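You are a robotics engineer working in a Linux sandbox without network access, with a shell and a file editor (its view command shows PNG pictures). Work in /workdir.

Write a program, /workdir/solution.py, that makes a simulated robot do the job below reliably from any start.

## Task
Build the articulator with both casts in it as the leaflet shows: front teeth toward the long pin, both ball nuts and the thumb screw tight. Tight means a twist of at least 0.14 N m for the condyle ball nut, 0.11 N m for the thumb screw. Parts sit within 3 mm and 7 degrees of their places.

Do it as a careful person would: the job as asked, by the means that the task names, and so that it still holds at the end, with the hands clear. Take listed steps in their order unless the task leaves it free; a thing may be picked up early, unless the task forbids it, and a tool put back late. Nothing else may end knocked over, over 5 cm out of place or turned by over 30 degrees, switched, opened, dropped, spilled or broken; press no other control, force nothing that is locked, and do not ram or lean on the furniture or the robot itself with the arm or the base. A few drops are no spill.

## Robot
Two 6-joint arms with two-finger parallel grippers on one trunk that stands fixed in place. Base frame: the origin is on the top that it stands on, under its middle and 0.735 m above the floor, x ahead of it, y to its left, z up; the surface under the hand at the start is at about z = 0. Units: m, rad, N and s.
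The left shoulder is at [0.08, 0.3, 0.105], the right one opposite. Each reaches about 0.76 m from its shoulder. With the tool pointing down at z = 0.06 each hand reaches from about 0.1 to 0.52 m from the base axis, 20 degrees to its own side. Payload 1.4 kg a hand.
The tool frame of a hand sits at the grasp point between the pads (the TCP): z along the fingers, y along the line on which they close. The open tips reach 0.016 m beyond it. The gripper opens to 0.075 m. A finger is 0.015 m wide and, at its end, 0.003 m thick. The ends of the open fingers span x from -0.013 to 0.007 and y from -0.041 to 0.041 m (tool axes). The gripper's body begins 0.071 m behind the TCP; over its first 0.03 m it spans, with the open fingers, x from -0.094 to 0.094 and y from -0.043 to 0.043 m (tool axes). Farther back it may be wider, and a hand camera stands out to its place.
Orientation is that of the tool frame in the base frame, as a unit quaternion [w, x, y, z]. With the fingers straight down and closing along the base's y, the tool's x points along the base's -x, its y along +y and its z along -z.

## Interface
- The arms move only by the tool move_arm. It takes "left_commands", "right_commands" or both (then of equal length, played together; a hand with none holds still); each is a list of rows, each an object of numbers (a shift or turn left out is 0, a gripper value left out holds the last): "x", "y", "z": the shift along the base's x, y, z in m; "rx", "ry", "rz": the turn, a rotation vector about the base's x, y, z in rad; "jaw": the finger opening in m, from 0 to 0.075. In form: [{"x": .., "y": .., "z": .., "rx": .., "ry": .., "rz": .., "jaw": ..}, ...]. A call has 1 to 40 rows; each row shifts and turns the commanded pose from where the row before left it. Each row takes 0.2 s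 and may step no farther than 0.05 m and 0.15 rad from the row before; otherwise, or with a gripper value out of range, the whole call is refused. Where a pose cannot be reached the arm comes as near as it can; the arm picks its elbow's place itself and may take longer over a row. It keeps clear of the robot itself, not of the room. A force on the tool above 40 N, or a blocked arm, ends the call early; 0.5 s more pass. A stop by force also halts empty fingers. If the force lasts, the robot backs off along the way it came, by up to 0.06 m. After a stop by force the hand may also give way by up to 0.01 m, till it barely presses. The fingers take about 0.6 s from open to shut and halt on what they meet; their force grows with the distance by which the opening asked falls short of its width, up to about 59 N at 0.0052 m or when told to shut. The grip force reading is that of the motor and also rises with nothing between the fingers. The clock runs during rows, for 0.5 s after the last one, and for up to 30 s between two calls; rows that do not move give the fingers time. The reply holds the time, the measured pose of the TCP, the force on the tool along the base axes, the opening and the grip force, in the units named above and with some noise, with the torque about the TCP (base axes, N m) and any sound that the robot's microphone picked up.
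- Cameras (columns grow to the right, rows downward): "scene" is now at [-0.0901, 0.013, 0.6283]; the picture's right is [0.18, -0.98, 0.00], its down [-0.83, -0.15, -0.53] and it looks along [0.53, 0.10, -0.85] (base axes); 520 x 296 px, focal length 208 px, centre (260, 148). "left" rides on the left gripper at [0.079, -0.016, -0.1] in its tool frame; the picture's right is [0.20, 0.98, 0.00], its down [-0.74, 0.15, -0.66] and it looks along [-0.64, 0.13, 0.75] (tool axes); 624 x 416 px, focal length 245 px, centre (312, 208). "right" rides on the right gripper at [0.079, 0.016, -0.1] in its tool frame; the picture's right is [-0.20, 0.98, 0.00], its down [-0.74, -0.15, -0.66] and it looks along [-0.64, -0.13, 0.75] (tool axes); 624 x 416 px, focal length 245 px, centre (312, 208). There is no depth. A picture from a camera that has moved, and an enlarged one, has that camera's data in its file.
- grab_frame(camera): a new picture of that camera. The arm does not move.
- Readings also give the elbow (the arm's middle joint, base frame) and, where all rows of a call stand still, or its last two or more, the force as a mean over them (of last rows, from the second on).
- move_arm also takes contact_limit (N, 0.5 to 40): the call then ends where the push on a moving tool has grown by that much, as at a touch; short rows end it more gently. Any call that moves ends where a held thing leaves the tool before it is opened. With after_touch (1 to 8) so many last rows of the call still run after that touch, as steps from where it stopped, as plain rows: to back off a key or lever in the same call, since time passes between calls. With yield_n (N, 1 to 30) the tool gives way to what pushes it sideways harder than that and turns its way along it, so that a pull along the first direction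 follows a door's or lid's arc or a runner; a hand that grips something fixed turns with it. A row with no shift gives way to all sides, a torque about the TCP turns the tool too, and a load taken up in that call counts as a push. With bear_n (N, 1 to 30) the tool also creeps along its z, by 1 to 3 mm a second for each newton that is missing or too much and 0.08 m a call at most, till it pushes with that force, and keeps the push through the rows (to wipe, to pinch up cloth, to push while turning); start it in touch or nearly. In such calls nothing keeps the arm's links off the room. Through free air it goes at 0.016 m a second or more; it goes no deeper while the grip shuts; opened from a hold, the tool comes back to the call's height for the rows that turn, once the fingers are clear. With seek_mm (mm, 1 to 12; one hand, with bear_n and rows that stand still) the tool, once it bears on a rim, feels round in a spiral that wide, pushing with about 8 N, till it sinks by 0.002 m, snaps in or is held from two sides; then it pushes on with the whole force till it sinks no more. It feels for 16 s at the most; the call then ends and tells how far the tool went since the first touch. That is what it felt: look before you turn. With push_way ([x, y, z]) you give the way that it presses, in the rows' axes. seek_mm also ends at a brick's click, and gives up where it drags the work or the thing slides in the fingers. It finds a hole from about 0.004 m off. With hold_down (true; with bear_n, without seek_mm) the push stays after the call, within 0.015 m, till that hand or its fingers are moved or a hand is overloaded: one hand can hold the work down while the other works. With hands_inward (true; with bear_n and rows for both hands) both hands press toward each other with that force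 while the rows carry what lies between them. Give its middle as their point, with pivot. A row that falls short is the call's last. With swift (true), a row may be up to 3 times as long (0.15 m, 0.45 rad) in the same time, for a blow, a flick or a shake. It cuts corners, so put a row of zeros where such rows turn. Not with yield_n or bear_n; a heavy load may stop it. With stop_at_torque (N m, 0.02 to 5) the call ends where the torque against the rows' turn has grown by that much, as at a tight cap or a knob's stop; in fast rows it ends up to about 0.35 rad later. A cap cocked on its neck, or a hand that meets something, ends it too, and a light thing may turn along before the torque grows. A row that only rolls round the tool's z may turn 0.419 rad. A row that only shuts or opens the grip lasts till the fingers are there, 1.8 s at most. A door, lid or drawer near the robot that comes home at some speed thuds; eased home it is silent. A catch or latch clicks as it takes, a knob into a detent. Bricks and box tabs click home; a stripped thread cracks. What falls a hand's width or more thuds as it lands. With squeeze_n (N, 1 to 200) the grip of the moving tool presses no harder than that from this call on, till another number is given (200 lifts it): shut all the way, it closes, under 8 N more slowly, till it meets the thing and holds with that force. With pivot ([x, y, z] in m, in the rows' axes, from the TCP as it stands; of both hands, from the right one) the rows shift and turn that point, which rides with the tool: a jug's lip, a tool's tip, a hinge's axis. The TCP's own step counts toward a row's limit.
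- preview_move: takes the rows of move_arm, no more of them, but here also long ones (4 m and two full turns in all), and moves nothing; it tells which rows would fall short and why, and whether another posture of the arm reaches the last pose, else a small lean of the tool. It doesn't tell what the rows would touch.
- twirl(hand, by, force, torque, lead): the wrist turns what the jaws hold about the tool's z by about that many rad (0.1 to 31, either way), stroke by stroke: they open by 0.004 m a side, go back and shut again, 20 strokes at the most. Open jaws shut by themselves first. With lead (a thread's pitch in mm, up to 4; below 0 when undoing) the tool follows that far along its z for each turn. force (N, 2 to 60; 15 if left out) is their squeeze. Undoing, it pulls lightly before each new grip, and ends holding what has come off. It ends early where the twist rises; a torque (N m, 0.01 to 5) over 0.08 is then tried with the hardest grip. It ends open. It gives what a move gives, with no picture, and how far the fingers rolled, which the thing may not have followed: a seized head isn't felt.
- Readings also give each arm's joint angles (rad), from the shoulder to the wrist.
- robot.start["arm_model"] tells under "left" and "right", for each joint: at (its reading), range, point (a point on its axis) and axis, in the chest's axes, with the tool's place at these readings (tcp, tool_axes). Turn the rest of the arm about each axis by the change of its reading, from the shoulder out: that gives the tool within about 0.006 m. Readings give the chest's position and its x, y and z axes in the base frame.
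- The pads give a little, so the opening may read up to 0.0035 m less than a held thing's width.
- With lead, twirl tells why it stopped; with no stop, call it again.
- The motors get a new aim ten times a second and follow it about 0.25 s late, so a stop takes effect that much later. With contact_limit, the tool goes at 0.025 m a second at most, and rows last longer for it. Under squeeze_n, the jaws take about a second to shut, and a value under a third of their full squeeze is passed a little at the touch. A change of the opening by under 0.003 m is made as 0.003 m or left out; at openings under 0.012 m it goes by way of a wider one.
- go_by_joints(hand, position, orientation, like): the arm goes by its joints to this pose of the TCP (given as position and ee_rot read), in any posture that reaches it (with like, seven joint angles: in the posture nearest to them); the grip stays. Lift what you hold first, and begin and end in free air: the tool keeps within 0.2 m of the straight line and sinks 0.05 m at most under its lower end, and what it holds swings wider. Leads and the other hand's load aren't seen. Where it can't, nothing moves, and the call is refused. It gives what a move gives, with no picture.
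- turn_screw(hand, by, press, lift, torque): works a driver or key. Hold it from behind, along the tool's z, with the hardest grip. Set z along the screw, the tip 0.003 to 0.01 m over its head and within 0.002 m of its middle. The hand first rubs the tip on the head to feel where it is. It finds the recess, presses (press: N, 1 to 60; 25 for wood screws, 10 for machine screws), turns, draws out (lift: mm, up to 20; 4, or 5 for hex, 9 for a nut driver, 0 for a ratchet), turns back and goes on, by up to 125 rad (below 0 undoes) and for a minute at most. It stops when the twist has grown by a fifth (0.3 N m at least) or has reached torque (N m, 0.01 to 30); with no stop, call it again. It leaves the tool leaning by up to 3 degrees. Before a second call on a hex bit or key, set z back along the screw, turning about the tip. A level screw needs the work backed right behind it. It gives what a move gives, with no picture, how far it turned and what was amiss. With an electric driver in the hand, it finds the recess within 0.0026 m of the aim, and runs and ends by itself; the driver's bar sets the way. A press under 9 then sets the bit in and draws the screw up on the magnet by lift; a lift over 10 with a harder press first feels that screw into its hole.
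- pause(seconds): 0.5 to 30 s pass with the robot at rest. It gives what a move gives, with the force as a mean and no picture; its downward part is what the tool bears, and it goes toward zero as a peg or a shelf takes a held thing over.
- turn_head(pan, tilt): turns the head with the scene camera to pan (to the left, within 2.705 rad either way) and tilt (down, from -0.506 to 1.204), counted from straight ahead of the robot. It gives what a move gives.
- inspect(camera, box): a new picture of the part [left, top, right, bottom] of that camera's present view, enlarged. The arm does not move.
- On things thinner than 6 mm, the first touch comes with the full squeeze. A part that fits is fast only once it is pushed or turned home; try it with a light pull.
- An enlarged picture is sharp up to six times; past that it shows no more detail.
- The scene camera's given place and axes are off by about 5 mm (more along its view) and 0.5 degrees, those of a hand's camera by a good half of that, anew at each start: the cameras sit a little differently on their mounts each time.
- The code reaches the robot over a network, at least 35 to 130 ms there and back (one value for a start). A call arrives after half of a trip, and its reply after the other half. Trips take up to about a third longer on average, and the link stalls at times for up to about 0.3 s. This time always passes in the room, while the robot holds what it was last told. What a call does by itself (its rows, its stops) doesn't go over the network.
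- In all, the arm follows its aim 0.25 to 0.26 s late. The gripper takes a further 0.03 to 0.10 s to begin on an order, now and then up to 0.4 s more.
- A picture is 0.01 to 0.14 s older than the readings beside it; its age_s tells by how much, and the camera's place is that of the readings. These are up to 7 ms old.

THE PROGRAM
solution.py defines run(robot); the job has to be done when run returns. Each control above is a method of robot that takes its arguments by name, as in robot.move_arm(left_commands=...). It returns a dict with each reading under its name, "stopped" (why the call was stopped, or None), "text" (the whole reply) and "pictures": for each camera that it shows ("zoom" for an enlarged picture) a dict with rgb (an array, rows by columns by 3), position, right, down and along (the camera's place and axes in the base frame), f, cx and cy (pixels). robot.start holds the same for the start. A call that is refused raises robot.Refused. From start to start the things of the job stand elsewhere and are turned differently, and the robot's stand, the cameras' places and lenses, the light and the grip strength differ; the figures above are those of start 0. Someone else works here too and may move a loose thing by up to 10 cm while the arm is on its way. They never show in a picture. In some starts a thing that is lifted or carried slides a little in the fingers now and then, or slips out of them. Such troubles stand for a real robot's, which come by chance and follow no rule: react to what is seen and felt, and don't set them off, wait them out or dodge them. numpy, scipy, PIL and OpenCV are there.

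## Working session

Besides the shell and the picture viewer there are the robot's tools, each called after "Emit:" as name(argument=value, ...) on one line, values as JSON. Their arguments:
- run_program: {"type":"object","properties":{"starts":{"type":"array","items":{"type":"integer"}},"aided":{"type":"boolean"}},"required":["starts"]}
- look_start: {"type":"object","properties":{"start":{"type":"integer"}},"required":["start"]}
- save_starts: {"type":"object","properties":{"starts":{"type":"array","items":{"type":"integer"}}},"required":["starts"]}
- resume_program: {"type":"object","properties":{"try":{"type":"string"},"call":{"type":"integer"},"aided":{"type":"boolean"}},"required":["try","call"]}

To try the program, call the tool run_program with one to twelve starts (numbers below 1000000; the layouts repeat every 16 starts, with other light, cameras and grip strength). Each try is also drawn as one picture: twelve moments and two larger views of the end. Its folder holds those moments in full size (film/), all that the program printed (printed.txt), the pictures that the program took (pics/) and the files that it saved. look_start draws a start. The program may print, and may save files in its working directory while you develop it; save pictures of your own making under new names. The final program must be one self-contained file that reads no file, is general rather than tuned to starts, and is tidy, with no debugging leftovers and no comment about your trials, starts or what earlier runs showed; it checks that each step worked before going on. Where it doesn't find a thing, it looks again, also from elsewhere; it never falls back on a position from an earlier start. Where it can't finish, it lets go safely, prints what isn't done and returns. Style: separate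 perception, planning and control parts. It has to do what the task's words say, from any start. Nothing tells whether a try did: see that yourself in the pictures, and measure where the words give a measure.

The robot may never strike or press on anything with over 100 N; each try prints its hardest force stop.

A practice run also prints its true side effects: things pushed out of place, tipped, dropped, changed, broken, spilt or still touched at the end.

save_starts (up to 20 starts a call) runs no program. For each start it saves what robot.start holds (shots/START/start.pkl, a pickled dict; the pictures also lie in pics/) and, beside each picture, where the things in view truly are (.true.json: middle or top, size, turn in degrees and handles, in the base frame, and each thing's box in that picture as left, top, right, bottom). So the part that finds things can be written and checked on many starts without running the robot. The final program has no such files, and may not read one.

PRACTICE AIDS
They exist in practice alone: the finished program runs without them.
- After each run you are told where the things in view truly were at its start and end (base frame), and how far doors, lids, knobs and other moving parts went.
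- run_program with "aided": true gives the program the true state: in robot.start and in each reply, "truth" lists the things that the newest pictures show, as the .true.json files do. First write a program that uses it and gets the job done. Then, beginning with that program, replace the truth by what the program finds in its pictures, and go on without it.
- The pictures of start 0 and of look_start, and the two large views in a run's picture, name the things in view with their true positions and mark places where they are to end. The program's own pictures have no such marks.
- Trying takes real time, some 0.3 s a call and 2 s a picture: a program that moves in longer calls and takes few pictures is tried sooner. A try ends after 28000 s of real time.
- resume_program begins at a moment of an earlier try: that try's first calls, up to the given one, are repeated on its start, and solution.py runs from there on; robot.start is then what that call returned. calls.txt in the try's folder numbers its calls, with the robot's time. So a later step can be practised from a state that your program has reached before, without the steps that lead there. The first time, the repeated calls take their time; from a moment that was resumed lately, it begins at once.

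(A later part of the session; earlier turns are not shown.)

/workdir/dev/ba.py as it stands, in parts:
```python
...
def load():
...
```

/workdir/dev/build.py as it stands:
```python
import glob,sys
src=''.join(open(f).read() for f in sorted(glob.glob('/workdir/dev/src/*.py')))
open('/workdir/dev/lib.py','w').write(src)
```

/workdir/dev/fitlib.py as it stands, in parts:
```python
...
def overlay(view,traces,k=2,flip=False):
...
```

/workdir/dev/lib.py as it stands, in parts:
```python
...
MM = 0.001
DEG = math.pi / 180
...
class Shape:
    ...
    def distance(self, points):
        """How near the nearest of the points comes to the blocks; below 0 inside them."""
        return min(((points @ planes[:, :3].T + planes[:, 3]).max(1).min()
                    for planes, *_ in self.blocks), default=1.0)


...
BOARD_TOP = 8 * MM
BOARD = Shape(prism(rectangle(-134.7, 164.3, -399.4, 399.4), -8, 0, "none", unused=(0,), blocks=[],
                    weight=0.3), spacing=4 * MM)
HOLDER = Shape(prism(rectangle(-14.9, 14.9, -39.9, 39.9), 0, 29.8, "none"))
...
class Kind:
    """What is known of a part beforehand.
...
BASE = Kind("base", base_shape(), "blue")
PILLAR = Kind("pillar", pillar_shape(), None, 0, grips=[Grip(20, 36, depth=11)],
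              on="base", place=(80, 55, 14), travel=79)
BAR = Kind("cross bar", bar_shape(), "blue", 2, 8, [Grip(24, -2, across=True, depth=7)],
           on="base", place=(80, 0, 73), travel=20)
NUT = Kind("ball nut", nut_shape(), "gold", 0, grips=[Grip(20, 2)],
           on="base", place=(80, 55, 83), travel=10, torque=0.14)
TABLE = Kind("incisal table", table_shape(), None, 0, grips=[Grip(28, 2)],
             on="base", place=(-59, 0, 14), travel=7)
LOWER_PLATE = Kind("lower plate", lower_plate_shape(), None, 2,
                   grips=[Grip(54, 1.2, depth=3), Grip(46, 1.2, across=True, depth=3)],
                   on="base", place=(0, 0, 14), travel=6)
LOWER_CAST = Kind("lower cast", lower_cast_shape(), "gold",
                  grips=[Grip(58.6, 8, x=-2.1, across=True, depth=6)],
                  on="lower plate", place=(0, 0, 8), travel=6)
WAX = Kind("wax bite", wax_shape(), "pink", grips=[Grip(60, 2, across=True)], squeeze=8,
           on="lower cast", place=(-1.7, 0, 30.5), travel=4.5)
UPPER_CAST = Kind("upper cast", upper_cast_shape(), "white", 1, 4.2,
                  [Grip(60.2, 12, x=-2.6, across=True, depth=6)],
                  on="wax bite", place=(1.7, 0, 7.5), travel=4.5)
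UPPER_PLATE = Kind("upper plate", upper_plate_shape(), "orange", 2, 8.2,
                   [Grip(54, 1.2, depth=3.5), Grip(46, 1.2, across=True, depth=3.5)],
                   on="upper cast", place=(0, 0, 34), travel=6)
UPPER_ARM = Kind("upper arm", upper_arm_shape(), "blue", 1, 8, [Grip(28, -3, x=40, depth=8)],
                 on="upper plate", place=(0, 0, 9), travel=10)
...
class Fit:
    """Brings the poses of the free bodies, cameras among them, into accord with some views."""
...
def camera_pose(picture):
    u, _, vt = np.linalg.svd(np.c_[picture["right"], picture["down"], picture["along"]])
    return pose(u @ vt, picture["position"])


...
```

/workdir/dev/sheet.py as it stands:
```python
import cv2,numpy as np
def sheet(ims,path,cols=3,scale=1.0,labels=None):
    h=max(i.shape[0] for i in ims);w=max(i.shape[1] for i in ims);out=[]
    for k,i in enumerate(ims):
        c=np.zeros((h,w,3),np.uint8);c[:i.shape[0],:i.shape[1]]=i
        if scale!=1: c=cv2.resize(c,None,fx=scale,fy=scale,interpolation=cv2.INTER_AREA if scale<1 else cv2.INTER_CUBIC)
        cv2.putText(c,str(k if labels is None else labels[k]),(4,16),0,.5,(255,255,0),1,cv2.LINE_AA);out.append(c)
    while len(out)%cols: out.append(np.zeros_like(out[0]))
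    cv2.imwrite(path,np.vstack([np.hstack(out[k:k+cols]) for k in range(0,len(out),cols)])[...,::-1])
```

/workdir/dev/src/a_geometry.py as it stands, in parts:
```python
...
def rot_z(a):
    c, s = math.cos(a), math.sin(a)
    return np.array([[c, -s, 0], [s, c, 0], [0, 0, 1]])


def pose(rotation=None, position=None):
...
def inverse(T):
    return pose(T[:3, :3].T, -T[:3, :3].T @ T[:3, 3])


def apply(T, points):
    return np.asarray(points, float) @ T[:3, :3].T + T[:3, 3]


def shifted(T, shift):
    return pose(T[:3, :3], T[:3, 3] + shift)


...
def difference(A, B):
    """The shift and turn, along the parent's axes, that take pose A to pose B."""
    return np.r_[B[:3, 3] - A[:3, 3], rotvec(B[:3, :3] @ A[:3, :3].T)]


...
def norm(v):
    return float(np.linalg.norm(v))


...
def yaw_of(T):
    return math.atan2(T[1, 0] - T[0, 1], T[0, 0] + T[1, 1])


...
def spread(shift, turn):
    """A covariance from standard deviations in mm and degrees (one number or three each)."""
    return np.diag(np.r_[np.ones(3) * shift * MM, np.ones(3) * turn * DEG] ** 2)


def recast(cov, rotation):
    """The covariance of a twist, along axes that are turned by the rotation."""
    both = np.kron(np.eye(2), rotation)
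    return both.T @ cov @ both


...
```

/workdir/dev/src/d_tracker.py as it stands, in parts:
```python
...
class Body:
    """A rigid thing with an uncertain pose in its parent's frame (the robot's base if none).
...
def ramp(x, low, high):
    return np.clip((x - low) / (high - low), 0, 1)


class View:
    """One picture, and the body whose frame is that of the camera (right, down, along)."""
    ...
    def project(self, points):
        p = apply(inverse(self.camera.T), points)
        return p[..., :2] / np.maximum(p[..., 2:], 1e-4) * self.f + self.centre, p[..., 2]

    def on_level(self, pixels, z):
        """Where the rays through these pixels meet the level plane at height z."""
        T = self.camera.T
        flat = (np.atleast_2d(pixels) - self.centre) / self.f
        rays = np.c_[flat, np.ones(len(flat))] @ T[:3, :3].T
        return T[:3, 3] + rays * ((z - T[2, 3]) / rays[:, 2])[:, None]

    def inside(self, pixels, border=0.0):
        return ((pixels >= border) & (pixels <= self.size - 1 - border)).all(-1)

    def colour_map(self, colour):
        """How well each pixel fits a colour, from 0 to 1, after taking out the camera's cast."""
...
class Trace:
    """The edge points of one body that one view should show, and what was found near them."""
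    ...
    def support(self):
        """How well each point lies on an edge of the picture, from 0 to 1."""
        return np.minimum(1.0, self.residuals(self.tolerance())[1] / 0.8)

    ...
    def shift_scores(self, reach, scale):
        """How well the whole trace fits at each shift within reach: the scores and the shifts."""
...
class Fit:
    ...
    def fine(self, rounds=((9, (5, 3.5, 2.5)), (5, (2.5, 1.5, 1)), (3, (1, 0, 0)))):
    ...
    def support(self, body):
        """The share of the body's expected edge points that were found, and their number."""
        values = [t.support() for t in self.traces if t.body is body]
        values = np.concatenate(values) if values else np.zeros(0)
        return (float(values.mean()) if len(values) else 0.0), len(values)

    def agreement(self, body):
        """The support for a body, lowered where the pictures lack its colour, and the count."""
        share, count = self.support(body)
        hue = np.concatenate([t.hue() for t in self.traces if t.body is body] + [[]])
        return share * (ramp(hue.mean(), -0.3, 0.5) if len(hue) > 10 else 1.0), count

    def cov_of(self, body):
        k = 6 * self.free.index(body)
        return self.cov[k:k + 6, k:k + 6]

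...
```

Emit:
run_program(starts=[2,3,4,6,7,8,9,10,11,12,13,14])

```text
start 2: the program ran to its end; ended at 25 s after 33 calls; force stops 0; side effects: none; picture: runs/008_start2/film.png
truly, at the start (base frame, m): pillar middle [0.353, 0.418, 0.038], turned -100.0 degrees; pillar middle [0.343, 0.364, 0.038], turned -100.0 degrees; cross bar middle [0.521, 0.31, 0.021], turned -100.0 degrees; incisal table middle [0.231, -0.19, 0.014], turned -100.0 degrees; lower mounting plate middle [0.33, 0.295, 0.015], turned -100.0 degrees; lower cast middle [0.401, 0.19, 0.025], turned -100.0 degrees; wax bite middle [0.489, 0.174, 0.014], turned -100.0 degrees; upper cast middle [0.305, 0.198, 0.029], turned -100.0 degrees; upper mounting plate middle [0.459, -0.126, 0.021], turned -100.0 degrees; upper arm middle [0.357, -0.269, 0.025], turned -100.0 degrees; incisal pin middle [0.212, -0.3, 0.064], turned -100.0 degrees; condyle ball nut middle [0.439, 0.387, 0.023], turned -100.0 degrees; condyle ball nut middle [0.429, 0.332, 0.023], turned -100.0 degrees; thumb screw middle [0.22, -0.249, 0.038], turned -100.0 degrees; articulator base middle [0.366, 0.044, 0.055], turned -100.0 degrees; articulator work board middle [0.371, 0.043, 0.019], turned -100.0 degrees
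truly, at the end (base frame, m): pillar middle [0.353, 0.418, 0.038], turned -100.0 degrees; pillar middle [0.343, 0.364, 0.038], turned -100.0 degrees; cross bar middle [0.521, 0.31, 0.021], turned -100.0 degrees; incisal table middle [0.231, -0.19, 0.014], turned -100.0 degrees; lower mounting plate middle [0.33, 0.295, 0.015], turned -100.0 degrees; lower cast middle [0.401, 0.19, 0.025], turned -100.0 degrees; wax bite middle [0.489, 0.174, 0.014], turned -100.0 degrees; upper cast middle [0.305, 0.198, 0.029], turned -100.0 degrees; upper mounting plate middle [0.459, -0.126, 0.021], turned -100.0 degrees; upper arm middle [0.357, -0.269, 0.025], turned -100.0 degrees; incisal pin middle [0.212, -0.3, 0.064], turned -100.0 degrees; condyle ball nut middle [0.439, 0.387, 0.023], turned -100.0 degrees; condyle ball nut middle [0.429, 0.332, 0.023], turned -100.0 degrees; thumb screw middle [0.22, -0.249, 0.038], turned -100.0 degrees; articulator base middle [0.366, 0.044, 0.055], turned -100.0 degrees; articulator work board middle [0.371, 0.043, 0.019], turned -100.0 degrees

start 3: the program ran to its end; ended at 27 s after 33 calls; force stops 0; side effects: none; picture: runs/008_start3/film.png
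truly, at the start (base frame, m): pillar middle [0.18, 0.498, 0.038], turned -81.0 degrees; pillar middle [0.188, 0.443, 0.038], turned -81.0 degrees; cross bar middle [0.374, 0.451, 0.021], turned -81.0 degrees; incisal table middle [0.263, -0.117, 0.014], turned -81.0 degrees; lower mounting plate middle [0.199, 0.374, 0.015], turned -81.0 degrees; lower cast middle [0.299, 0.298, 0.025], turned -81.0 degrees; wax bite middle [0.388, 0.312, 0.014], turned -81.0 degrees; upper cast middle [0.207, 0.274, 0.029], turned -81.0 degrees; upper mounting plate middle [0.458, 0.019, 0.021], turned -81.0 degrees; upper arm middle [0.408, -0.15, 0.025], turned -81.0 degrees; incisal pin middle [0.28, -0.226, 0.064], turned -81.0 degrees; condyle ball nut middle [0.271, 0.496, 0.023], turned -81.0 degrees; condyle ball nut middle [0.279, 0.442, 0.023], turned -81.0 degrees; thumb screw middle [0.272, -0.176, 0.038], turned -81.0 degrees
truly, at the end (base frame, m): pillar middle [0.18, 0.498, 0.038], turned -81.0 degrees; pillar middle [0.188, 0.443, 0.038], turned -81.0 degrees; cross bar middle [0.374, 0.451, 0.021], turned -81.0 degrees; incisal table middle [0.263, -0.117, 0.014], turned -81.0 degrees; lower mounting plate middle [0.199, 0.374, 0.015], turned -81.0 degrees; lower cast middle [0.299, 0.298, 0.025], turned -81.0 degrees; wax bite middle [0.388, 0.312, 0.014], turned -81.0 degrees; upper cast middle [0.207, 0.274, 0.029], turned -81.0 degrees; upper mounting plate middle [0.458, 0.019, 0.021], turned -81.0 degrees; upper arm middle [0.408, -0.15, 0.025], turned -81.0 degrees; incisal pin middle [0.28, -0.226, 0.064], turned -81.0 degrees; condyle ball nut middle [0.271, 0.496, 0.023], turned -81.0 degrees; condyle ball nut middle [0.279, 0.442, 0.023], turned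 -81.0 degrees; thumb screw middle [0.272, -0.176, 0.038], turned -81.0 degrees; articulator base middle [0.314, 0.149, 0.055], turned -81.0 degrees; articulator work board middle [0.319, 0.15, 0.019], turned -81.0 degrees

start 4: the program ran to its end; ended at 23 s after 30 calls; force stops 0; side effects: none; picture: runs/008_start4/film.png
truly, at the start (base frame, m): pillar middle [0.159, 0.531, 0.038], turned -77.0 degrees; pillar middle [0.171, 0.477, 0.038], turned -77.0 degrees; cross bar middle [0.356, 0.498, 0.021], turned -77.0 degrees; incisal table middle [0.284, -0.076, 0.014], turned -77.0 degrees; lower mounting plate middle [0.186, 0.409, 0.015], turned -77.0 degrees; lower cast middle [0.291, 0.34, 0.025], turned -77.0 degrees; wax bite middle [0.379, 0.36, 0.014], turned -77.0 degrees; upper cast middle [0.201, 0.31, 0.029], turned -77.0 degrees; upper mounting plate middle [0.469, 0.072, 0.021], turned -77.0 degrees; upper arm middle [0.43, -0.1, 0.025], turned -77.0 degrees; incisal pin middle [0.309, -0.184, 0.064], turned -77.0 degrees; condyle ball nut middle [0.25, 0.536, 0.023], turned -77.0 degrees; condyle ball nut middle [0.262, 0.482, 0.023], turned -77.0 degrees; thumb screw middle [0.297, -0.135, 0.038], turned -77.0 degrees; articulator base middle [0.317, 0.192, 0.055], turned -77.0 degrees; articulator work board middle [0.321, 0.193, 0.019], turned -77.0 degrees
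truly, at the end (base frame, m): pillar middle [0.159, 0.531, 0.038], turned -77.0 degrees; pillar middle [0.171, 0.477, 0.038], turned -77.0 degrees; cross bar middle [0.356, 0.498, 0.021], turned -77.0 degrees; incisal table middle [0.284, -0.076, 0.014], turned -77.0 degrees; lower mounting plate middle [0.186, 0.409, 0.015], turned -77.0 degrees; lower cast middle [0.291, 0.34, 0.025], turned -77.0 degrees; wax bite middle [0.379, 0.36, 0.014], turned -77.0 degrees; upper cast middle [0.201, 0.31, 0.029], turned -77.0 degrees; upper mounting plate middle [0.469, 0.072, 0.021], turned -77.0 degrees; upper arm middle [0.43, -0.1, 0.025], turned -77.0 degrees; incisal pin middle [0.309, -0.184, 0.064], turned -77.0 degrees; condyle ball nut middle [0.25, 0.536, 0.023], turned -77.0 degrees; condyle ball nut middle [0.262, 0.482, 0.023], turned -77.0 degrees; thumb screw middle [0.297, -0.135, 0.038], turned -77.0 degrees; articulator base middle [0.317, 0.192, 0.055], turned -77.0 degrees; articulator work board middle [0.321, 0.193, 0.019], turned -77.0 degrees

start 6: the program ran to its end; ended at 26 s after 36 calls; force stops 0; side effects: none; picture: runs/008_start6/film.png
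truly, at the start (base frame, m): pillar middle [0.202, 0.482, 0.038], turned -82.0 degrees; cross bar middle [0.396, 0.435, 0.021], turned -82.0 degrees; incisal table middle [0.283, -0.133, 0.014], turned -82.0 degrees; lower mounting plate middle [0.221, 0.359, 0.015], turned -82.0 degrees; lower cast middle [0.321, 0.282, 0.025], turned -82.0 degrees; wax bite middle [0.41, 0.296, 0.014], turned -82.0 degrees; upper cast middle [0.228, 0.259, 0.029], turned -82.0 degrees; upper mounting plate middle [0.478, 0.002, 0.021], turned -82.0 degrees; upper arm middle [0.427, -0.167, 0.025], turned -82.0 degrees; incisal pin middle [0.297, -0.24, 0.064], turned -81.0 degrees; condyle ball nut middle [0.294, 0.481, 0.023], turned -82.0 degrees; condyle ball nut middle [0.302, 0.426, 0.023], turned -82.0 degrees; thumb screw middle [0.291, -0.192, 0.038], turned -82.0 degrees; articulator base middle [0.335, 0.133, 0.055], turned -82.0 degrees; articulator work board middle [0.34, 0.134, 0.019], turned -82.0 degrees; leaflet middle [0.607, 0.158, 0.133], turned -81.0 degrees
truly, at the end (base frame, m): pillar middle [0.202, 0.482, 0.038], turned -82.0 degrees; pillar middle [0.21, 0.428, 0.038], turned -82.0 degrees; cross bar middle [0.396, 0.435, 0.021], turned -82.0 degrees; incisal table middle [0.283, -0.133, 0.014], turned -82.0 degrees; lower mounting plate middle [0.221, 0.359, 0.015], turned -82.0 degrees; lower cast middle [0.321, 0.282, 0.025], turned -82.0 degrees; wax bite middle [0.41, 0.296, 0.014], turned -82.0 degrees; upper cast middle [0.228, 0.259, 0.029], turned -82.0 degrees; upper mounting plate middle [0.478, 0.002, 0.021], turned -82.0 degrees; upper arm middle [0.427, -0.167, 0.025], turned -82.0 degrees; incisal pin middle [0.297, -0.24, 0.064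], turned -81.0 degrees; condyle ball nut middle [0.294, 0.481, 0.023], turned -82.0 degrees; condyle ball nut middle [0.302, 0.426, 0.023], turned -82.0 degrees; thumb screw middle [0.291, -0.192, 0.038], turned -82.0 degrees; articulator base middle [0.335, 0.133, 0.055], turned -82.0 degrees; articulator work board middle [0.34, 0.134, 0.019], turned -82.0 degrees

start 7: the program ran to its end; ended at 23 s after 30 calls; force stops 0; side effects: none; picture: runs/008_start7/film.png
truly, at the start (base frame, m): pillar middle [0.348, 0.393, 0.038], turned -100.0 degrees; pillar middle [0.338, 0.339, 0.038], turned -100.0 degrees; cross bar middle [0.517, 0.288, 0.021], turned -100.0 degrees; incisal table middle [0.231, -0.216, 0.014], turned -100.0 degrees; lower mounting plate middle [0.326, 0.27, 0.015], turned -100.0 degrees; lower cast middle [0.397, 0.166, 0.025], turned -100.0 degrees; wax bite middle [0.486, 0.151, 0.014], turned -100.0 degrees; upper cast middle [0.302, 0.173, 0.029], turned -100.0 degrees; upper mounting plate middle [0.459, -0.149, 0.021], turned -100.0 degrees; upper arm middle [0.357, -0.294, 0.025], turned -100.0 degrees; incisal pin middle [0.213, -0.325, 0.064], turned -100.0 degrees; condyle ball nut middle [0.434, 0.363, 0.023], turned -100.0 degrees; condyle ball nut middle [0.424, 0.309, 0.023], turned -100.0 degrees; thumb screw middle [0.221, -0.275, 0.038], turned -100.0 degrees; articulator base middle [0.364, 0.02, 0.055], turned -100.0 degrees; articulator work board middle [0.368, 0.019, 0.019], turned -100.0 degrees
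truly, at the end (base frame, m): pillar middle [0.348, 0.393, 0.038], turned -100.0 degrees; pillar middle [0.338, 0.339, 0.038], turned -100.0 degrees; cross bar middle [0.517, 0.288, 0.021], turned -100.0 degrees; incisal table middle [0.231, -0.216, 0.014], turned -100.0 degrees; lower mounting plate middle [0.326, 0.27, 0.015], turned -100.0 degrees; lower cast middle [0.397, 0.166, 0.025], turned -100.0 degrees; wax bite middle [0.486, 0.151, 0.014], turned -100.0 degrees; upper cast middle [0.302, 0.173, 0.029], turned -100.0 degrees; upper mounting plate middle [0.459, -0.149, 0.021], turned -100.0 degrees; upper arm middle [0.357, -0.294, 0.025], turned -100.0 degrees; incisal pin middle [0.213, -0.325, 0.064], turned -100.0 degrees; condyle ball nut middle [0.434, 0.363, 0.023], turned -100.0 degrees; condyle ball nut middle [0.424, 0.309, 0.023], turned -100.0 degrees; thumb screw middle [0.221, -0.275, 0.038], turned -100.0 degrees; articulator base middle [0.364, 0.02, 0.055], turned -100.0 degrees; articulator work board middle [0.368, 0.019, 0.019], turned -100.0 degrees

start 8: the program ran to its end; ended at 26 s after 33 calls; force stops 0; side effects: none; picture: runs/008_start8/film.png
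truly, at the start (base frame, m): cross bar middle [0.446, 0.397, 0.021], turned -91.0 degrees; incisal table middle [0.243, -0.145, 0.014], turned -91.0 degrees; lower mounting plate middle [0.26, 0.35, 0.015], turned -91.0 degrees; lower cast middle [0.347, 0.258, 0.025], turned -91.0 degrees; wax bite middle [0.437, 0.257, 0.014], turned -91.0 degrees; upper cast middle [0.252, 0.25, 0.029], turned -91.0 degrees; upper mounting plate middle [0.457, -0.044, 0.021], turned -91.0 degrees; upper arm middle [0.38, -0.202, 0.025], turned -91.0 degrees; incisal pin middle [0.242, -0.256, 0.064], turned -91.0 degrees; condyle ball nut middle [0.352, 0.458, 0.023], turned -91.0 degrees; condyle ball nut middle [0.351, 0.403, 0.023], turned -91.0 degrees; thumb screw middle [0.242, -0.205, 0.038], turned -91.0 degrees; articulator base middle [0.337, 0.108, 0.055], turned -91.0 degrees; articulator work board middle [0.342, 0.108, 0.019], turned -91.0 degrees; leaflet middle [0.605, 0.082, 0.133], turned -90.0 degrees
truly, at the end (base frame, m): pillar middle [0.262, 0.474, 0.038], turned -91.0 degrees; pillar middle [0.261, 0.42, 0.038], turned -91.0 degrees; cross bar middle [0.446, 0.397, 0.021], turned -91.0 degrees; incisal table middle [0.243, -0.145, 0.014], turned -91.0 degrees; lower mounting plate middle [0.26, 0.35, 0.015], turned -91.0 degrees; lower cast middle [0.347, 0.258, 0.025], turned -91.0 degrees; wax bite middle [0.437, 0.257, 0.014], turned -91.0 degrees; upper cast middle [0.252, 0.25, 0.029], turned -91.0 degrees; upper mounting plate middle [0.457, -0.044, 0.021], turned -91.0 degrees; upper arm middle [0.38, -0.202, 0.025], turned -91.0 degrees; incisal pin middle [0.242, -0.256, 0.064], turned -91.0 degrees; condyle ball nut middle [0.352,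 0.458, 0.023], turned -91.0 degrees; condyle ball nut middle [0.351, 0.403, 0.023], turned -91.0 degrees; thumb screw middle [0.242, -0.205, 0.038], turned -91.0 degrees; articulator base middle [0.337, 0.108, 0.055], turned -91.0 degrees; articulator work board middle [0.342, 0.108, 0.019], turned -91.0 degrees

start 9: the program ran to its end; ended at 25 s after 36 calls; force stops 0; side effects: none; picture: runs/008_start9/film.png
truly, at the start (base frame, m): pillar middle [0.323, 0.446, 0.038], turned -100.0 degrees; pillar middle [0.313, 0.392, 0.038], turned -100.0 degrees; cross bar middle [0.492, 0.339, 0.021], turned -100.0 degrees; incisal table middle [0.203, -0.162, 0.014], turned -100.0 degrees; lower mounting plate middle [0.301, 0.323, 0.015], turned -100.0 degrees; lower cast middle [0.371, 0.219, 0.025], turned -100.0 degrees; wax bite middle [0.46, 0.203, 0.014], turned -100.0 degrees; upper cast middle [0.276, 0.226, 0.029], turned -100.0 degrees; upper mounting plate middle [0.431, -0.097, 0.021], turned -100.0 degrees; upper arm middle [0.329, -0.241, 0.025], turned -100.0 degrees; incisal pin middle [0.184, -0.272, 0.064], turned -100.0 degrees; condyle ball nut middle [0.409, 0.415, 0.023], turned -100.0 degrees; condyle ball nut middle [0.399, 0.361, 0.023], turned -100.0 degrees; thumb screw middle [0.193, -0.221, 0.038], turned -100.0 degrees; articulator base middle [0.338, 0.072, 0.055], turned -100.0 degrees; articulator work board middle [0.342, 0.072, 0.019], turned -100.0 degrees
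truly, at the end (base frame, m): pillar middle [0.323, 0.446, 0.038], turned -100.0 degrees; pillar middle [0.313, 0.392, 0.038], turned -100.0 degrees; cross bar middle [0.492, 0.339, 0.021], turned -100.0 degrees; incisal table middle [0.203, -0.162, 0.014], turned -100.0 degrees; lower mounting plate middle [0.301, 0.323, 0.015], turned -100.0 degrees; lower cast middle [0.371, 0.219, 0.025], turned -100.0 degrees; wax bite middle [0.46, 0.203, 0.014], turned -100.0 degrees; upper cast middle [0.276, 0.226, 0.029], turned -100.0 degrees; upper mounting plate middle [0.431, -0.097, 0.021], turned -100.0 degrees; upper arm middle [0.329, -0.241, 0.025], turned -100.0 degrees; incisal pin middle [0.184, -0.272, 0.064], turned -100.0 degrees; condyle ball nut middle [0.409, 0.415, 0.023], turned -100.0 degrees; condyle ball nut middle [0.399, 0.361, 0.023], turned -100.0 degrees; thumb screw middle [0.193, -0.221, 0.038], turned -100.0 degrees; articulator base middle [0.338, 0.072, 0.055], turned -100.0 degrees; articulator work board middle [0.342, 0.072, 0.019], turned -100.0 degrees

start 10: the program ran to its end; ended at 24 s after 33 calls; force stops 0; side effects: none; picture: runs/008_start10/film.png
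truly, at the start (base frame, m): pillar middle [0.154, 0.513, 0.038], turned -78.0 degrees; pillar middle [0.165, 0.459, 0.038], turned -78.0 degrees; cross bar middle [0.35, 0.477, 0.021], turned -78.0 degrees; incisal table middle [0.27, -0.096, 0.014], turned -78.0 degrees; lower cast middle [0.284, 0.32, 0.025], turned -78.0 degrees; wax bite middle [0.372, 0.339, 0.014], turned -78.0 degrees; upper cast middle [0.193, 0.291, 0.029], turned -78.0 degrees; upper mounting plate middle [0.457, 0.05, 0.021], turned -78.0 degrees; upper arm middle [0.416, -0.122, 0.025], turned -78.0 degrees; incisal pin middle [0.293, -0.205, 0.064], turned -78.0 degrees; thumb screw middle [0.282, -0.155, 0.038], turned -78.0 degrees; articulator base middle [0.307, 0.172, 0.055], turned -78.0 degrees; leaflet middle [0.562, 0.236, 0.133], turned -78.0 degrees; articulator work board middle [0.311, 0.173, 0.019], turned -78.0 degrees
truly, at the end (base frame, m): pillar middle [0.154, 0.513, 0.038], turned -78.0 degrees; pillar middle [0.165, 0.459, 0.038], turned -78.0 degrees; cross bar middle [0.35, 0.477, 0.021], turned -78.0 degrees; incisal table middle [0.27, -0.096, 0.014], turned -78.0 degrees; lower mounting plate middle [0.179, 0.391, 0.015], turned -78.0 degrees; lower cast middle [0.284, 0.32, 0.025], turned -78.0 degrees; wax bite middle [0.372, 0.339, 0.014], turned -78.0 degrees; upper cast middle [0.193, 0.291, 0.029], turned -78.0 degrees; upper mounting plate middle [0.457, 0.05, 0.021], turned -78.0 degrees; upper arm middle [0.416, -0.122, 0.025], turned -78.0 degrees; incisal pin middle [0.293, -0.205, 0.064], turned -78.0 degrees; condyle ball nut middle [0.245, 0.517, 0.023], turned -78.0 degrees; condyle ball nut middle [0.256, 0.463, 0.023], turned -78.0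 degrees; thumb screw middle [0.282, -0.155, 0.038], turned -78.0 degrees; articulator base middle [0.307, 0.172, 0.055], turned -78.0 degrees; articulator work board middle [0.311, 0.173, 0.019], turned -78.0 degrees

start 11: the program ran to its end; ended at 24 s after 33 calls; force stops 0; side effects: none; picture: runs/008_start11/film.png
truly, at the start (base frame, m): pillar middle [0.209, 0.507, 0.038], turned -83.0 degrees; pillar middle [0.216, 0.452, 0.038], turned -83.0 degrees; cross bar middle [0.402, 0.454, 0.021], turned -83.0 degrees; incisal table middle [0.273, -0.11, 0.014], turned -83.0 degrees; lower mounting plate middle [0.224, 0.383, 0.015], turned -83.0 degrees; lower cast middle [0.322, 0.304, 0.025], turned -83.0 degrees; wax bite middle [0.412, 0.315, 0.014], turned -83.0 degrees; upper cast middle [0.229, 0.283, 0.029], turned -83.0 degrees; upper mounting plate middle [0.472, 0.02, 0.021], turned -83.0 degrees; upper arm middle [0.417, -0.148, 0.025], turned -83.0 degrees; incisal pin middle [0.287, -0.22, 0.064], turned -83.0 degrees; condyle ball nut middle [0.3, 0.503, 0.023], turned -83.0 degrees; condyle ball nut middle [0.307, 0.448, 0.023], turned -83.0 degrees; thumb screw middle [0.28, -0.169, 0.038], turned -83.0 degrees
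truly, at the end (base frame, m): pillar middle [0.209, 0.507, 0.038], turned -83.0 degrees; pillar middle [0.216, 0.452, 0.038], turned -83.0 degrees; cross bar middle [0.402, 0.454, 0.021], turned -83.0 degrees; incisal table middle [0.273, -0.11, 0.014], turned -83.0 degrees; lower mounting plate middle [0.224, 0.383, 0.015], turned -83.0 degrees; lower cast middle [0.322, 0.304, 0.025], turned -83.0 degrees; wax bite middle [0.412, 0.315, 0.014], turned -83.0 degrees; upper cast middle [0.229, 0.283, 0.029], turned -83.0 degrees; upper mounting plate middle [0.472, 0.02, 0.021], turned -83.0 degrees; upper arm middle [0.417, -0.148, 0.025], turned -83.0 degrees; incisal pin middle [0.287, -0.22, 0.064], turned -83.0 degrees; condyle ball nut middle [0.3, 0.503, 0.023], turned -83.0 degrees; condyle ball nut middle [0.307, 0.448, 0.023], turned -83.0 degrees; thumb screw middle [0.28, -0.169, 0.038], turned -83.0 degrees; articulator base middle [0.333, 0.154, 0.055], turned -83.0 degrees; articulator work board middle [0.337, 0.155, 0.019], turned -83.0 degrees

start 12: the program ran to its end; ended at 24 s after 30 calls; force stops 0; side effects: none; picture: runs/008_start12/film.png
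truly, at the start (base frame, m): pillar middle [0.237, 0.487, 0.038], turned -85.0 degrees; cross bar middle [0.429, 0.429, 0.021], turned -85.0 degrees; incisal table middle [0.283, -0.131, 0.014], turned -85.0 degrees; lower mounting plate middle [0.249, 0.363, 0.015], turned -85.0 degrees; lower cast middle [0.345, 0.281, 0.025], turned -85.0 degrees; wax bite middle [0.434, 0.29, 0.014], turned -85.0 degrees; upper cast middle [0.251, 0.263, 0.029], turned -85.0 degrees; upper mounting plate middle [0.486, -0.007, 0.021], turned -85.0 degrees; upper arm middle [0.426, -0.173, 0.025], turned -85.0 degrees; incisal pin middle [0.294, -0.239, 0.064], turned -84.0 degrees; condyle ball nut middle [0.328, 0.48, 0.023], turned -85.0 degrees; condyle ball nut middle [0.333, 0.426, 0.023], turned -85.0 degrees; thumb screw middle [0.289, -0.191, 0.038], turned -85.0 degrees; articulator base middle [0.351, 0.131, 0.055], turned -85.0 degrees; articulator work board middle [0.355, 0.131, 0.019], turned -85.0 degrees; leaflet middle [0.612, 0.145, 0.133], turned -85.0 degrees
truly, at the end (base frame, m): pillar middle [0.237, 0.487, 0.038], turned -85.0 degrees; pillar middle [0.242, 0.433, 0.038], turned -85.0 degrees; cross bar middle [0.429, 0.429, 0.021], turned -85.0 degrees; incisal table middle [0.283, -0.131, 0.014], turned -85.0 degrees; lower mounting plate middle [0.249, 0.363, 0.015], turned -85.0 degrees; lower cast middle [0.345, 0.281, 0.025], turned -85.0 degrees; wax bite middle [0.434, 0.29, 0.014], turned -85.0 degrees; upper cast middle [0.251, 0.263, 0.029], turned -85.0 degrees; upper mounting plate middle [0.486, -0.007, 0.021], turned -85.0 degrees; upper arm middle [0.426, -0.173, 0.025], turned -85.0 degrees; incisal pin middle [0.294, -0.239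, 0.064], turned -84.0 degrees; condyle ball nut middle [0.328, 0.48, 0.023], turned -85.0 degrees; condyle ball nut middle [0.333, 0.426, 0.023], turned -85.0 degrees; thumb screw middle [0.289, -0.191, 0.038], turned -85.0 degrees; articulator base middle [0.351, 0.131, 0.055], turned -85.0 degrees; articulator work board middle [0.355, 0.131, 0.019], turned -85.0 degrees

start 13: the program ran to its end; ended at 25 s after 33 calls; force stops 0; side effects: none; picture: runs/008_start13/film.png
truly, at the start (base frame, m): pillar middle [0.228, 0.485, 0.038], turned -84.0 degrees; cross bar middle [0.42, 0.429, 0.021], turned -84.0 degrees; incisal table middle [0.28, -0.133, 0.014], turned -84.0 degrees; lower mounting plate middle [0.241, 0.361, 0.015], turned -84.0 degrees; lower cast middle [0.337, 0.28, 0.025], turned -84.0 degrees; wax bite middle [0.427, 0.289, 0.014], turned -84.0 degrees; upper cast middle [0.244, 0.26, 0.029], turned -84.0 degrees; upper mounting plate middle [0.482, -0.007, 0.021], turned -84.0 degrees; upper arm middle [0.423, -0.174, 0.025], turned -84.0 degrees; incisal pin middle [0.292, -0.243, 0.064], turned -84.0 degrees; condyle ball nut middle [0.319, 0.479, 0.023], turned -84.0 degrees; condyle ball nut middle [0.325, 0.424, 0.023], turned -84.0 degrees; thumb screw middle [0.286, -0.193, 0.038], turned -84.0 degrees; articulator base middle [0.345, 0.13, 0.055], turned -84.0 degrees; articulator work board middle [0.349, 0.13, 0.019], turned -84.0 degrees; leaflet middle [0.609, 0.191, 0.133], turned -87.0 degrees
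truly, at the end (base frame, m): pillar middle [0.228, 0.485, 0.038], turned -84.0 degrees; pillar middle [0.234, 0.43, 0.038], turned -84.0 degrees; cross bar middle [0.42, 0.429, 0.021], turned -84.0 degrees; incisal table middle [0.28, -0.133, 0.014], turned -84.0 degrees; lower mounting plate middle [0.241, 0.361, 0.015], turned -84.0 degrees; lower cast middle [0.337, 0.28, 0.025], turned -84.0 degrees; wax bite middle [0.427, 0.289, 0.014], turned -84.0 degrees; upper cast middle [0.244, 0.26, 0.029], turned -84.0 degrees; upper mounting plate middle [0.482, -0.007, 0.021], turned -84.0 degrees; upper arm middle [0.423, -0.174, 0.025], turned -84.0 degrees; incisal pin middle [0.292, -0.243, 0.064], turned -84.0 degrees; condyle ball nut middle [0.319, 0.479, 0.023], turned -84.0 degrees; condyle ball nut middle [0.325, 0.424, 0.023], turned -84.0 degrees; thumb screw middle [0.286, -0.193, 0.038], turned -84.0 degrees; articulator base middle [0.345, 0.13, 0.055], turned -84.0 degrees; articulator work board middle [0.349, 0.13, 0.019], turned -84.0 degrees

start 14: the program ran to its end; ended at 24 s after 36 calls; force stops 0; side effects: none; picture: runs/008_start14/film.png
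truly, at the start (base frame, m): pillar middle [0.213, 0.513, 0.038], turned -83.0 degrees; pillar middle [0.22, 0.458, 0.038], turned -83.0 degrees; cross bar middle [0.406, 0.462, 0.021], turned -83.0 degrees; incisal table middle [0.283, -0.103, 0.014], turned -83.0 degrees; lower mounting plate middle [0.229, 0.389, 0.015], turned -83.0 degrees; lower cast middle [0.328, 0.311, 0.025], turned -83.0 degrees; wax bite middle [0.417, 0.323, 0.014], turned -83.0 degrees; upper cast middle [0.235, 0.289, 0.029], turned -83.0 degrees; upper mounting plate middle [0.481, 0.028, 0.021], turned -83.0 degrees; upper arm middle [0.427, -0.14, 0.025], turned -83.0 degrees; incisal pin middle [0.298, -0.213, 0.064], turned -83.0 degrees; condyle ball nut middle [0.304, 0.51, 0.023], turned -83.0 degrees; condyle ball nut middle [0.311, 0.455, 0.023], turned -83.0 degrees; thumb screw middle [0.291, -0.163, 0.038], turned -83.0 degrees
truly, at the end (base frame, m): pillar middle [0.213, 0.513, 0.038], turned -83.0 degrees; pillar middle [0.22, 0.458, 0.038], turned -83.0 degrees; cross bar middle [0.406, 0.462, 0.021], turned -83.0 degrees; incisal table middle [0.283, -0.103, 0.014], turned -83.0 degrees; lower mounting plate middle [0.229, 0.389, 0.015], turned -83.0 degrees; lower cast middle [0.328, 0.311, 0.025], turned -83.0 degrees; wax bite middle [0.417, 0.323, 0.014], turned -83.0 degrees; upper cast middle [0.235, 0.289, 0.029], turned -83.0 degrees; upper mounting plate middle [0.481, 0.028, 0.021], turned -83.0 degrees; upper arm middle [0.427, -0.14, 0.025], turned -83.0 degrees; incisal pin middle [0.298, -0.213, 0.064], turned -83.0 degrees; condyle ball nut middle [0.304, 0.51, 0.023], turned -83.0 degrees; condyle ball nut middle [0.311, 0.455, 0.023], turned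 -83.0 degrees; thumb screw middle [0.291, -0.163, 0.038], turned -83.0 degrees; articulator base middle [0.34, 0.161, 0.055], turned -83.0 degrees; articulator work board middle [0.344, 0.162, 0.019], turned -83.0 degrees
```

```bash
ls /workdir/runs; df -h /workdir | tail -1; du -sh /workdir/runs
```

```text
002_start1
003_start0
004_start0
005_start0
005_start5
006_start1
007_start0
007_start2
008_start10
008_start11
008_start12
008_start13
008_start14
008_start2
008_start3
008_start4
008_start6
008_start7
008_start8
008_start9
/dev/vda        252G  2.0G   80G   3% /
488M	/workdir/runs
```

```bash
cd /workdir/dev; cat > src/f_search.py <<'E'


def resting(shift, turn, height=0.2, lean=0.1):
    """The covariance of a thing that stands on a level top."""
    return spread(np.array([shift, shift, height]), np.array([lean, lean, turn]))


def grid(frame, xs, ys, spacing):
    """Points of a level grid between two bounds each way, along the axes of a frame."""
    axes = [np.linspace(a, b, 1 + round((b - a) / spacing)) for a, b in (xs, ys)]
    return apply(frame, [(x, y, 0) for x in axes[0] for y in axes[1]])


def stitched(tiles):
    """One picture from enlarged ones that were taken from the same place."""
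    height, width = tiles[0]["rgb"].shape[:2]
    centres = np.array([[t["cx"], t["cy"]] for t in tiles])
    centre = centres.max(0)
    corners = np.round(centre - centres).astype(int)
    rgb = np.zeros((corners[:, 1].max() + height, corners[:, 0].max() + width, 3), np.uint8)
    for tile, (x, y) in zip(tiles, corners):
        rgb[y:y + height, x:x + width] = tile["rgb"][..., :3]
    return dict(tiles[0], rgb=rgb, cx=centre[0], cy=centre[1])


class Search:
    """Looks for one body in one view, all over a region and in several attitudes."""

    SPACING = 45 * MM
    TRIED = 6

    def __init__(self, view, body, colour, others):
        self.view, self.body, self.colour, self.others = view, body, colour, others

    def has_colour(self, point, reach):
        (pixel,), _ = self.view.project([point])
        left, top = np.maximum(pixel - reach, 0).astype(int)
        right, bottom = np.maximum(pixel + reach, 0).astype(int)
        patch = self.view.colour_map(self.colour)[top:bottom, left:right]
        return (patch > 0.6).sum() > (0.2 * reach) ** 2

    def guesses(self, places, attitudes):
        """(score, pose) of the best match near each place, for each attitude."""
        view, body = self.view, self.body
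        level = apply(attitudes[0], body.shape.middle)[2]
        for place in places:
            middle = np.r_[place[:2], level]
            (pixel,), (depth,) = view.project([middle])
            per_metre = view.f / max(depth, 0.02)
            reach = 0.6 * self.SPACING * per_metre
            if depth < 0.05 or not view.inside(pixel, -reach):
                continue
            if self.colour and not self.has_colour(middle, reach + body.shape.radius * per_metre / 3):
                continue
            scale = int(np.clip(round(body.shape.radius * per_metre / 16), 2, 5))
            for attitude in attitudes:
                offset = middle - apply(attitude, body.shape.middle)
                body.local = shifted(attitude, offset * [1, 1, 0])
                trace = Trace(view, body, [])
                if len(trace) < 15:
                    continue
                score, shifts = trace.shift_scores(reach, scale)
                for _ in range(2):
                    best = np.unravel_index(np.argmax(score), score.shape)
                    way = view.on_level(pixel + shifts[best], level)[0] - middle
                    yield score[best] * math.sqrt(min(1.0, len(trace) / 30)), shifted(body.local, way)
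                    score[np.linalg.norm(shifts - shifts[best], axis=2) < 8 * MM * per_metre] = -1

    def is_taken(self, T):
        middle = apply(T, self.body.shape.middle)
        return any(b.shape.distance(apply(inverse(b.T), [middle])) < 4 * MM for b in self.others)

    def run(self, places, attitudes, cov):
        """The best (agreement, pose, covariance) found; the body itself is left as it was."""
        body, before = self.body, (self.body.local, self.body.cov)
        tried, best = [], (0.0, None, None)
        for _, T in sorted(self.guesses(places, attitudes), key=lambda g: -g[0]):
            if len(tried) == self.TRIED:
                break
            changes = [difference(T, other) for other in tried]
            if sum(norm(c[:3]) < 6 * MM for c in changes) > 1 or self.is_taken(T):
                continue
            tried.append(T)
            body.local, body.cov = T, recast(cov, T[:3, :3])
            fit = Fit([self.view], [body], self.others + [body], [body]).run()
            share, count = fit.agreement(body)
            share *= ramp(count / max(1, sum(t.in_frame for t in fit.traces)), 0.1, 0.55)
            if count >= 20 and share > best[0] and not self.is_taken(body.T):
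                best = (share, body.local, fit.cov_of(body))
        body.local, body.cov = before
        return best
E
python3 build.py; cat > t_search.py <<'E'
from fitlib import *
import sys,time
np.set_printoptions(precision=1,suppress=True,linewidth=170)
KIT={PILLAR:[(-70,365),(-70,310)],BAR:[(115,290)],TABLE:[(-79,-255)],LOWER_PLATE:[(-70,240)],LOWER_CAST:[(20,150)],WAX:[(108.3,150)],UPPER_CAST:[(-75,140)],UPPER_PLATE:[(133,-150)],UPPER_ARM:[(50.5,-310)],NUT:[(20,350),(20,295)]}
ims=[]
for st in map(int,sys.argv[1:]):
    log=pickle.load(open(f'/workdir/runs/008_start{st}/log.pkl','rb'));t0=time.time()
    pic=stitched(log['tiles']);cam=Body('scene',None,camera_pose(pic),spread(5,.5));v=View(pic,cam)
    base=Body('base',BASE.shape);att=lambda yaws,z:[pose(rot_z(a),[0,0,BOARD_TOP+z]) for a in yaws]
    s,T,c=Search(v,base,'blue',[]).run(grid(np.eye(4),(.15,.55),(-.2,.4),Search.SPACING),att(np.arange(-21,22,7)*DEG,0),resting(4,4,5,.5))
    base.local=T.copy();base.local[2,3]=BOARD_TOP;base.local[:3,:3]=rot_z(yaw_of(T));base.cov=resting(5,2,.05,.01)
    board=Body('board',BOARD,base.local.copy(),resting(6,2,.05,.01));B=[base,board]
    Fit([v],[base],B,[base,cam]).run();board.local=base.local.copy()
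    f=Fit([v],B,B,[base,board,cam]).run();out=[f'{st} base {s:.2f} board {f.support(board)[0]:.2f} {time.time()-t0:.1f}s']
    y0=yaw_of(board.T);places=grid(board.T,(-.12,.15),(-.385,.385),Search.SPACING);found=[base]
    HK=Kind('holder',HOLDER,None,2);KIT[HK]=[(-79,-340)]
    for k in (UPPER_ARM,BAR,LOWER_CAST,WAX,UPPER_CAST,UPPER_PLATE,NUT,NUT,HK,LOWER_PLATE,TABLE,PILLAR,PILLAR):
        b=Body(k.name,k.shape);t=time.time()
        s,T,c=Search(v,b,k.colour,found).run(places,att([y0],k.raised),resting(3,4))
        if T is None: out.append(f'{k.name} -');continue
        e=min(norm(apply(inverse(board.T),T[:3,3])[:2]*1e3-p) for p in KIT[k])
        out.append(f'{k.name} {s:.2f} '+(f'e{e:.1f}' if e<5 else 'WRONG')+(f' {time.time()-t:.1f}s' if st==2 else ''))
        if s>.6: b.local,b.cov=T,c;found.append(b)
    print(' | '.join(out),f'{time.time()-t0:.0f}s',flush=True)
    f=Fit([v],found+[board],found,[cam]).fine();ims.append(overlay(v,f.traces,1))
sheet(ims[:4],'/workdir/pics/a.png',2,.7)
E
export OMP_NUM_THREADS=1 OPENBLAS_NUM_THREADS=1; python3 t_search.py 2 3 4 6 7 8 9 10 11 12 13 14
```

```text
2 base 0.99 board 0.87 1.5s | upper arm 0.96 e0.2 0.3s | cross bar 1.00 e0.5 0.2s | lower cast 0.94 e0.5 0.2s | wax bite 1.00 e0.6 0.2s | upper cast 0.78 e1.0 0.2s | upper plate 0.96 e0.4 0.1s | ball nut 0.98 e0.8 0.1s | ball nut 0.91 e0.9 0.1s | holder 0.94 e1.2 0.3s | lower plate 0.95 e0.8 0.5s | incisal table 0.97 e0.9 0.3s | pillar 0.98 e0.9 0.3s | pillar 0.48 WRONG 0.3s 4s
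3 base 1.00 board 0.80 1.6s | upper arm 0.95 e0.4 | cross bar 1.00 e0.2 | lower cast 0.97 e0.3 | wax bite 0.99 e0.1 | upper cast 0.76 e0.3 | upper plate 0.98 e0.3 | ball nut 1.00 e0.1 | ball nut 1.00 e0.3 | holder 0.93 e1.0 | lower plate 0.98 e0.2 | incisal table 0.99 e1.3 | pillar 0.92 e0.5 | pillar 0.64 WRONG 5s
4 base 0.99 board 0.76 1.5s | upper arm 0.99 e0.5 | cross bar 1.00 e0.1 | lower cast 0.97 e0.4 | wax bite 0.99 e0.4 | upper cast 0.79 e0.4 | upper plate 0.97 e0.6 | ball nut 0.99 e0.3 | ball nut 0.95 e0.5 | holder 0.87 e1.2 | lower plate 0.95 e0.3 | incisal table 0.93 e1.1 | pillar 0.64 WRONG | pillar 0.62 WRONG 4s
6 base 0.98 board 0.85 1.7s | upper arm 0.96 e0.5 | cross bar 1.00 e1.4 | lower cast 0.96 e1.4 | wax bite 1.00 e1.4 | upper cast 0.76 e1.4 | upper plate 0.97 e1.1 | ball nut 1.00 e1.4 | ball nut 0.99 e1.5 | holder 0.91 e0.7 | lower plate 0.96 e1.6 | incisal table 1.00 e1.0 | pillar 0.83 e1.5 | pillar 0.57 WRONG 5s
7 base 0.99 board 0.89 1.2s | upper arm 0.95 e0.2 | cross bar 1.00 e0.8 | lower cast 0.96 e1.3 | wax bite 1.00 e0.9 | upper cast 0.69 e1.6 | upper plate 0.98 e0.7 | ball nut 0.92 e1.8 | ball nut 0.88 e0.9 | holder 0.87 e1.1 | lower plate 0.93 e1.3 | incisal table 0.96 e1.3 | pillar 0.95 e1.2 | pillar 0.86 WRONG 4s
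8 base 0.99 board 0.88 1.5s | upper arm 0.93 e0.4 | cross bar 0.88 e0.6 | lower cast 0.96 e0.5 | wax bite 0.99 e0.6 | upper cast 0.80 e1.0 | upper plate 0.98 e0.3 | ball nut 0.95 e0.9 | ball nut 0.95 e0.6 | holder 0.90 e1.2 | lower plate 0.98 e0.9 | incisal table 0.99 e1.2 | pillar 0.96 e1.0 | pillar 0.90 e1.7 5s
9 base 0.98 board 0.96 1.8s | upper arm 0.95 e0.2 | cross bar 1.00 e0.7 | lower cast 0.98 e0.8 | wax bite 1.00 e0.7 | upper cast 0.81 e1.0 | upper plate 0.98 e0.6 | ball nut 0.97 e0.9 | ball nut 0.94 e0.9 | holder 0.93 e0.9 | lower plate 0.98 e0.9 | incisal table 0.98 e0.9 | pillar 0.89 WRONG | pillar 0.85 WRONG 5s
10 base 0.99 board 0.77 1.7s | upper arm 0.93 e0.4 | cross bar 1.00 e0.2 | lower cast 0.99 e0.6 | wax bite 0.99 e0.4 | upper cast 0.78 e0.5 | upper plate 0.95 e0.7 | ball nut 0.97 e0.2 | ball nut 0.97 e0.2 | holder 0.93 e0.6 | lower plate 0.96 e0.4 | incisal table 1.00 e0.7 | pillar 0.61 WRONG | pillar 0.60 WRONG 5s
11 base 0.97 board 0.80 1.7s | upper arm 0.96 e0.6 | cross bar 1.00 e0.2 | lower cast 0.97 e0.0 | wax bite 1.00 e0.3 | upper cast 0.78 e0.5 | upper plate 0.98 e0.2 | ball nut 0.96 e0.3 | ball nut 0.95 e0.5 | holder 0.93 e1.2 | lower plate 0.95 e0.4 | incisal table 0.99 e1.1 | pillar 0.92 e0.6 | pillar 0.62 WRONG 5s
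12 base 0.99 board 0.85 1.4s | upper arm 0.97 e0.9 | cross bar 0.99 e0.3 | lower cast 0.94 e0.7 | wax bite 1.00 e0.4 | upper cast 0.81 e1.1 | upper plate 0.99 e0.7 | ball nut 0.95 e0.2 | ball nut 0.94 e0.6 | holder 0.88 e1.6 | lower plate 0.95 e0.6 | incisal table 0.98 e1.5 | pillar 0.92 e1.0 | pillar 0.84 WRONG 4s
13 base 0.99 board 0.80 1.5s | upper arm 0.95 e0.4 | cross bar 1.00 e0.2 | lower cast 0.97 e0.4 | wax bite 0.99 e0.3 | upper cast 0.77 e0.1 | upper plate 0.96 e0.5 | ball nut 1.00 e0.2 | ball nut 1.00 e0.2 | holder 0.91 e0.7 | lower plate 0.97 e0.1 | incisal table 0.99 e0.8 | pillar 0.85 e0.4 | pillar 0.86 e0.7 5s
14 base 0.97 board 0.81 1.7s | upper arm 0.93 e0.5 | cross bar 1.00 e0.4 | lower cast 0.97 e0.2 | wax bite 1.00 e0.4 | upper cast 0.75 e0.4 | upper plate 0.97 e0.3 | ball nut 1.00 e0.4 | ball nut 0.99 e0.5 | holder 0.90 e1.1 | lower plate 0.95 e0.5 | incisal table 0.98 e1.0 | pillar 0.64 WRONG | pillar 0.61 WRONG 5s
```

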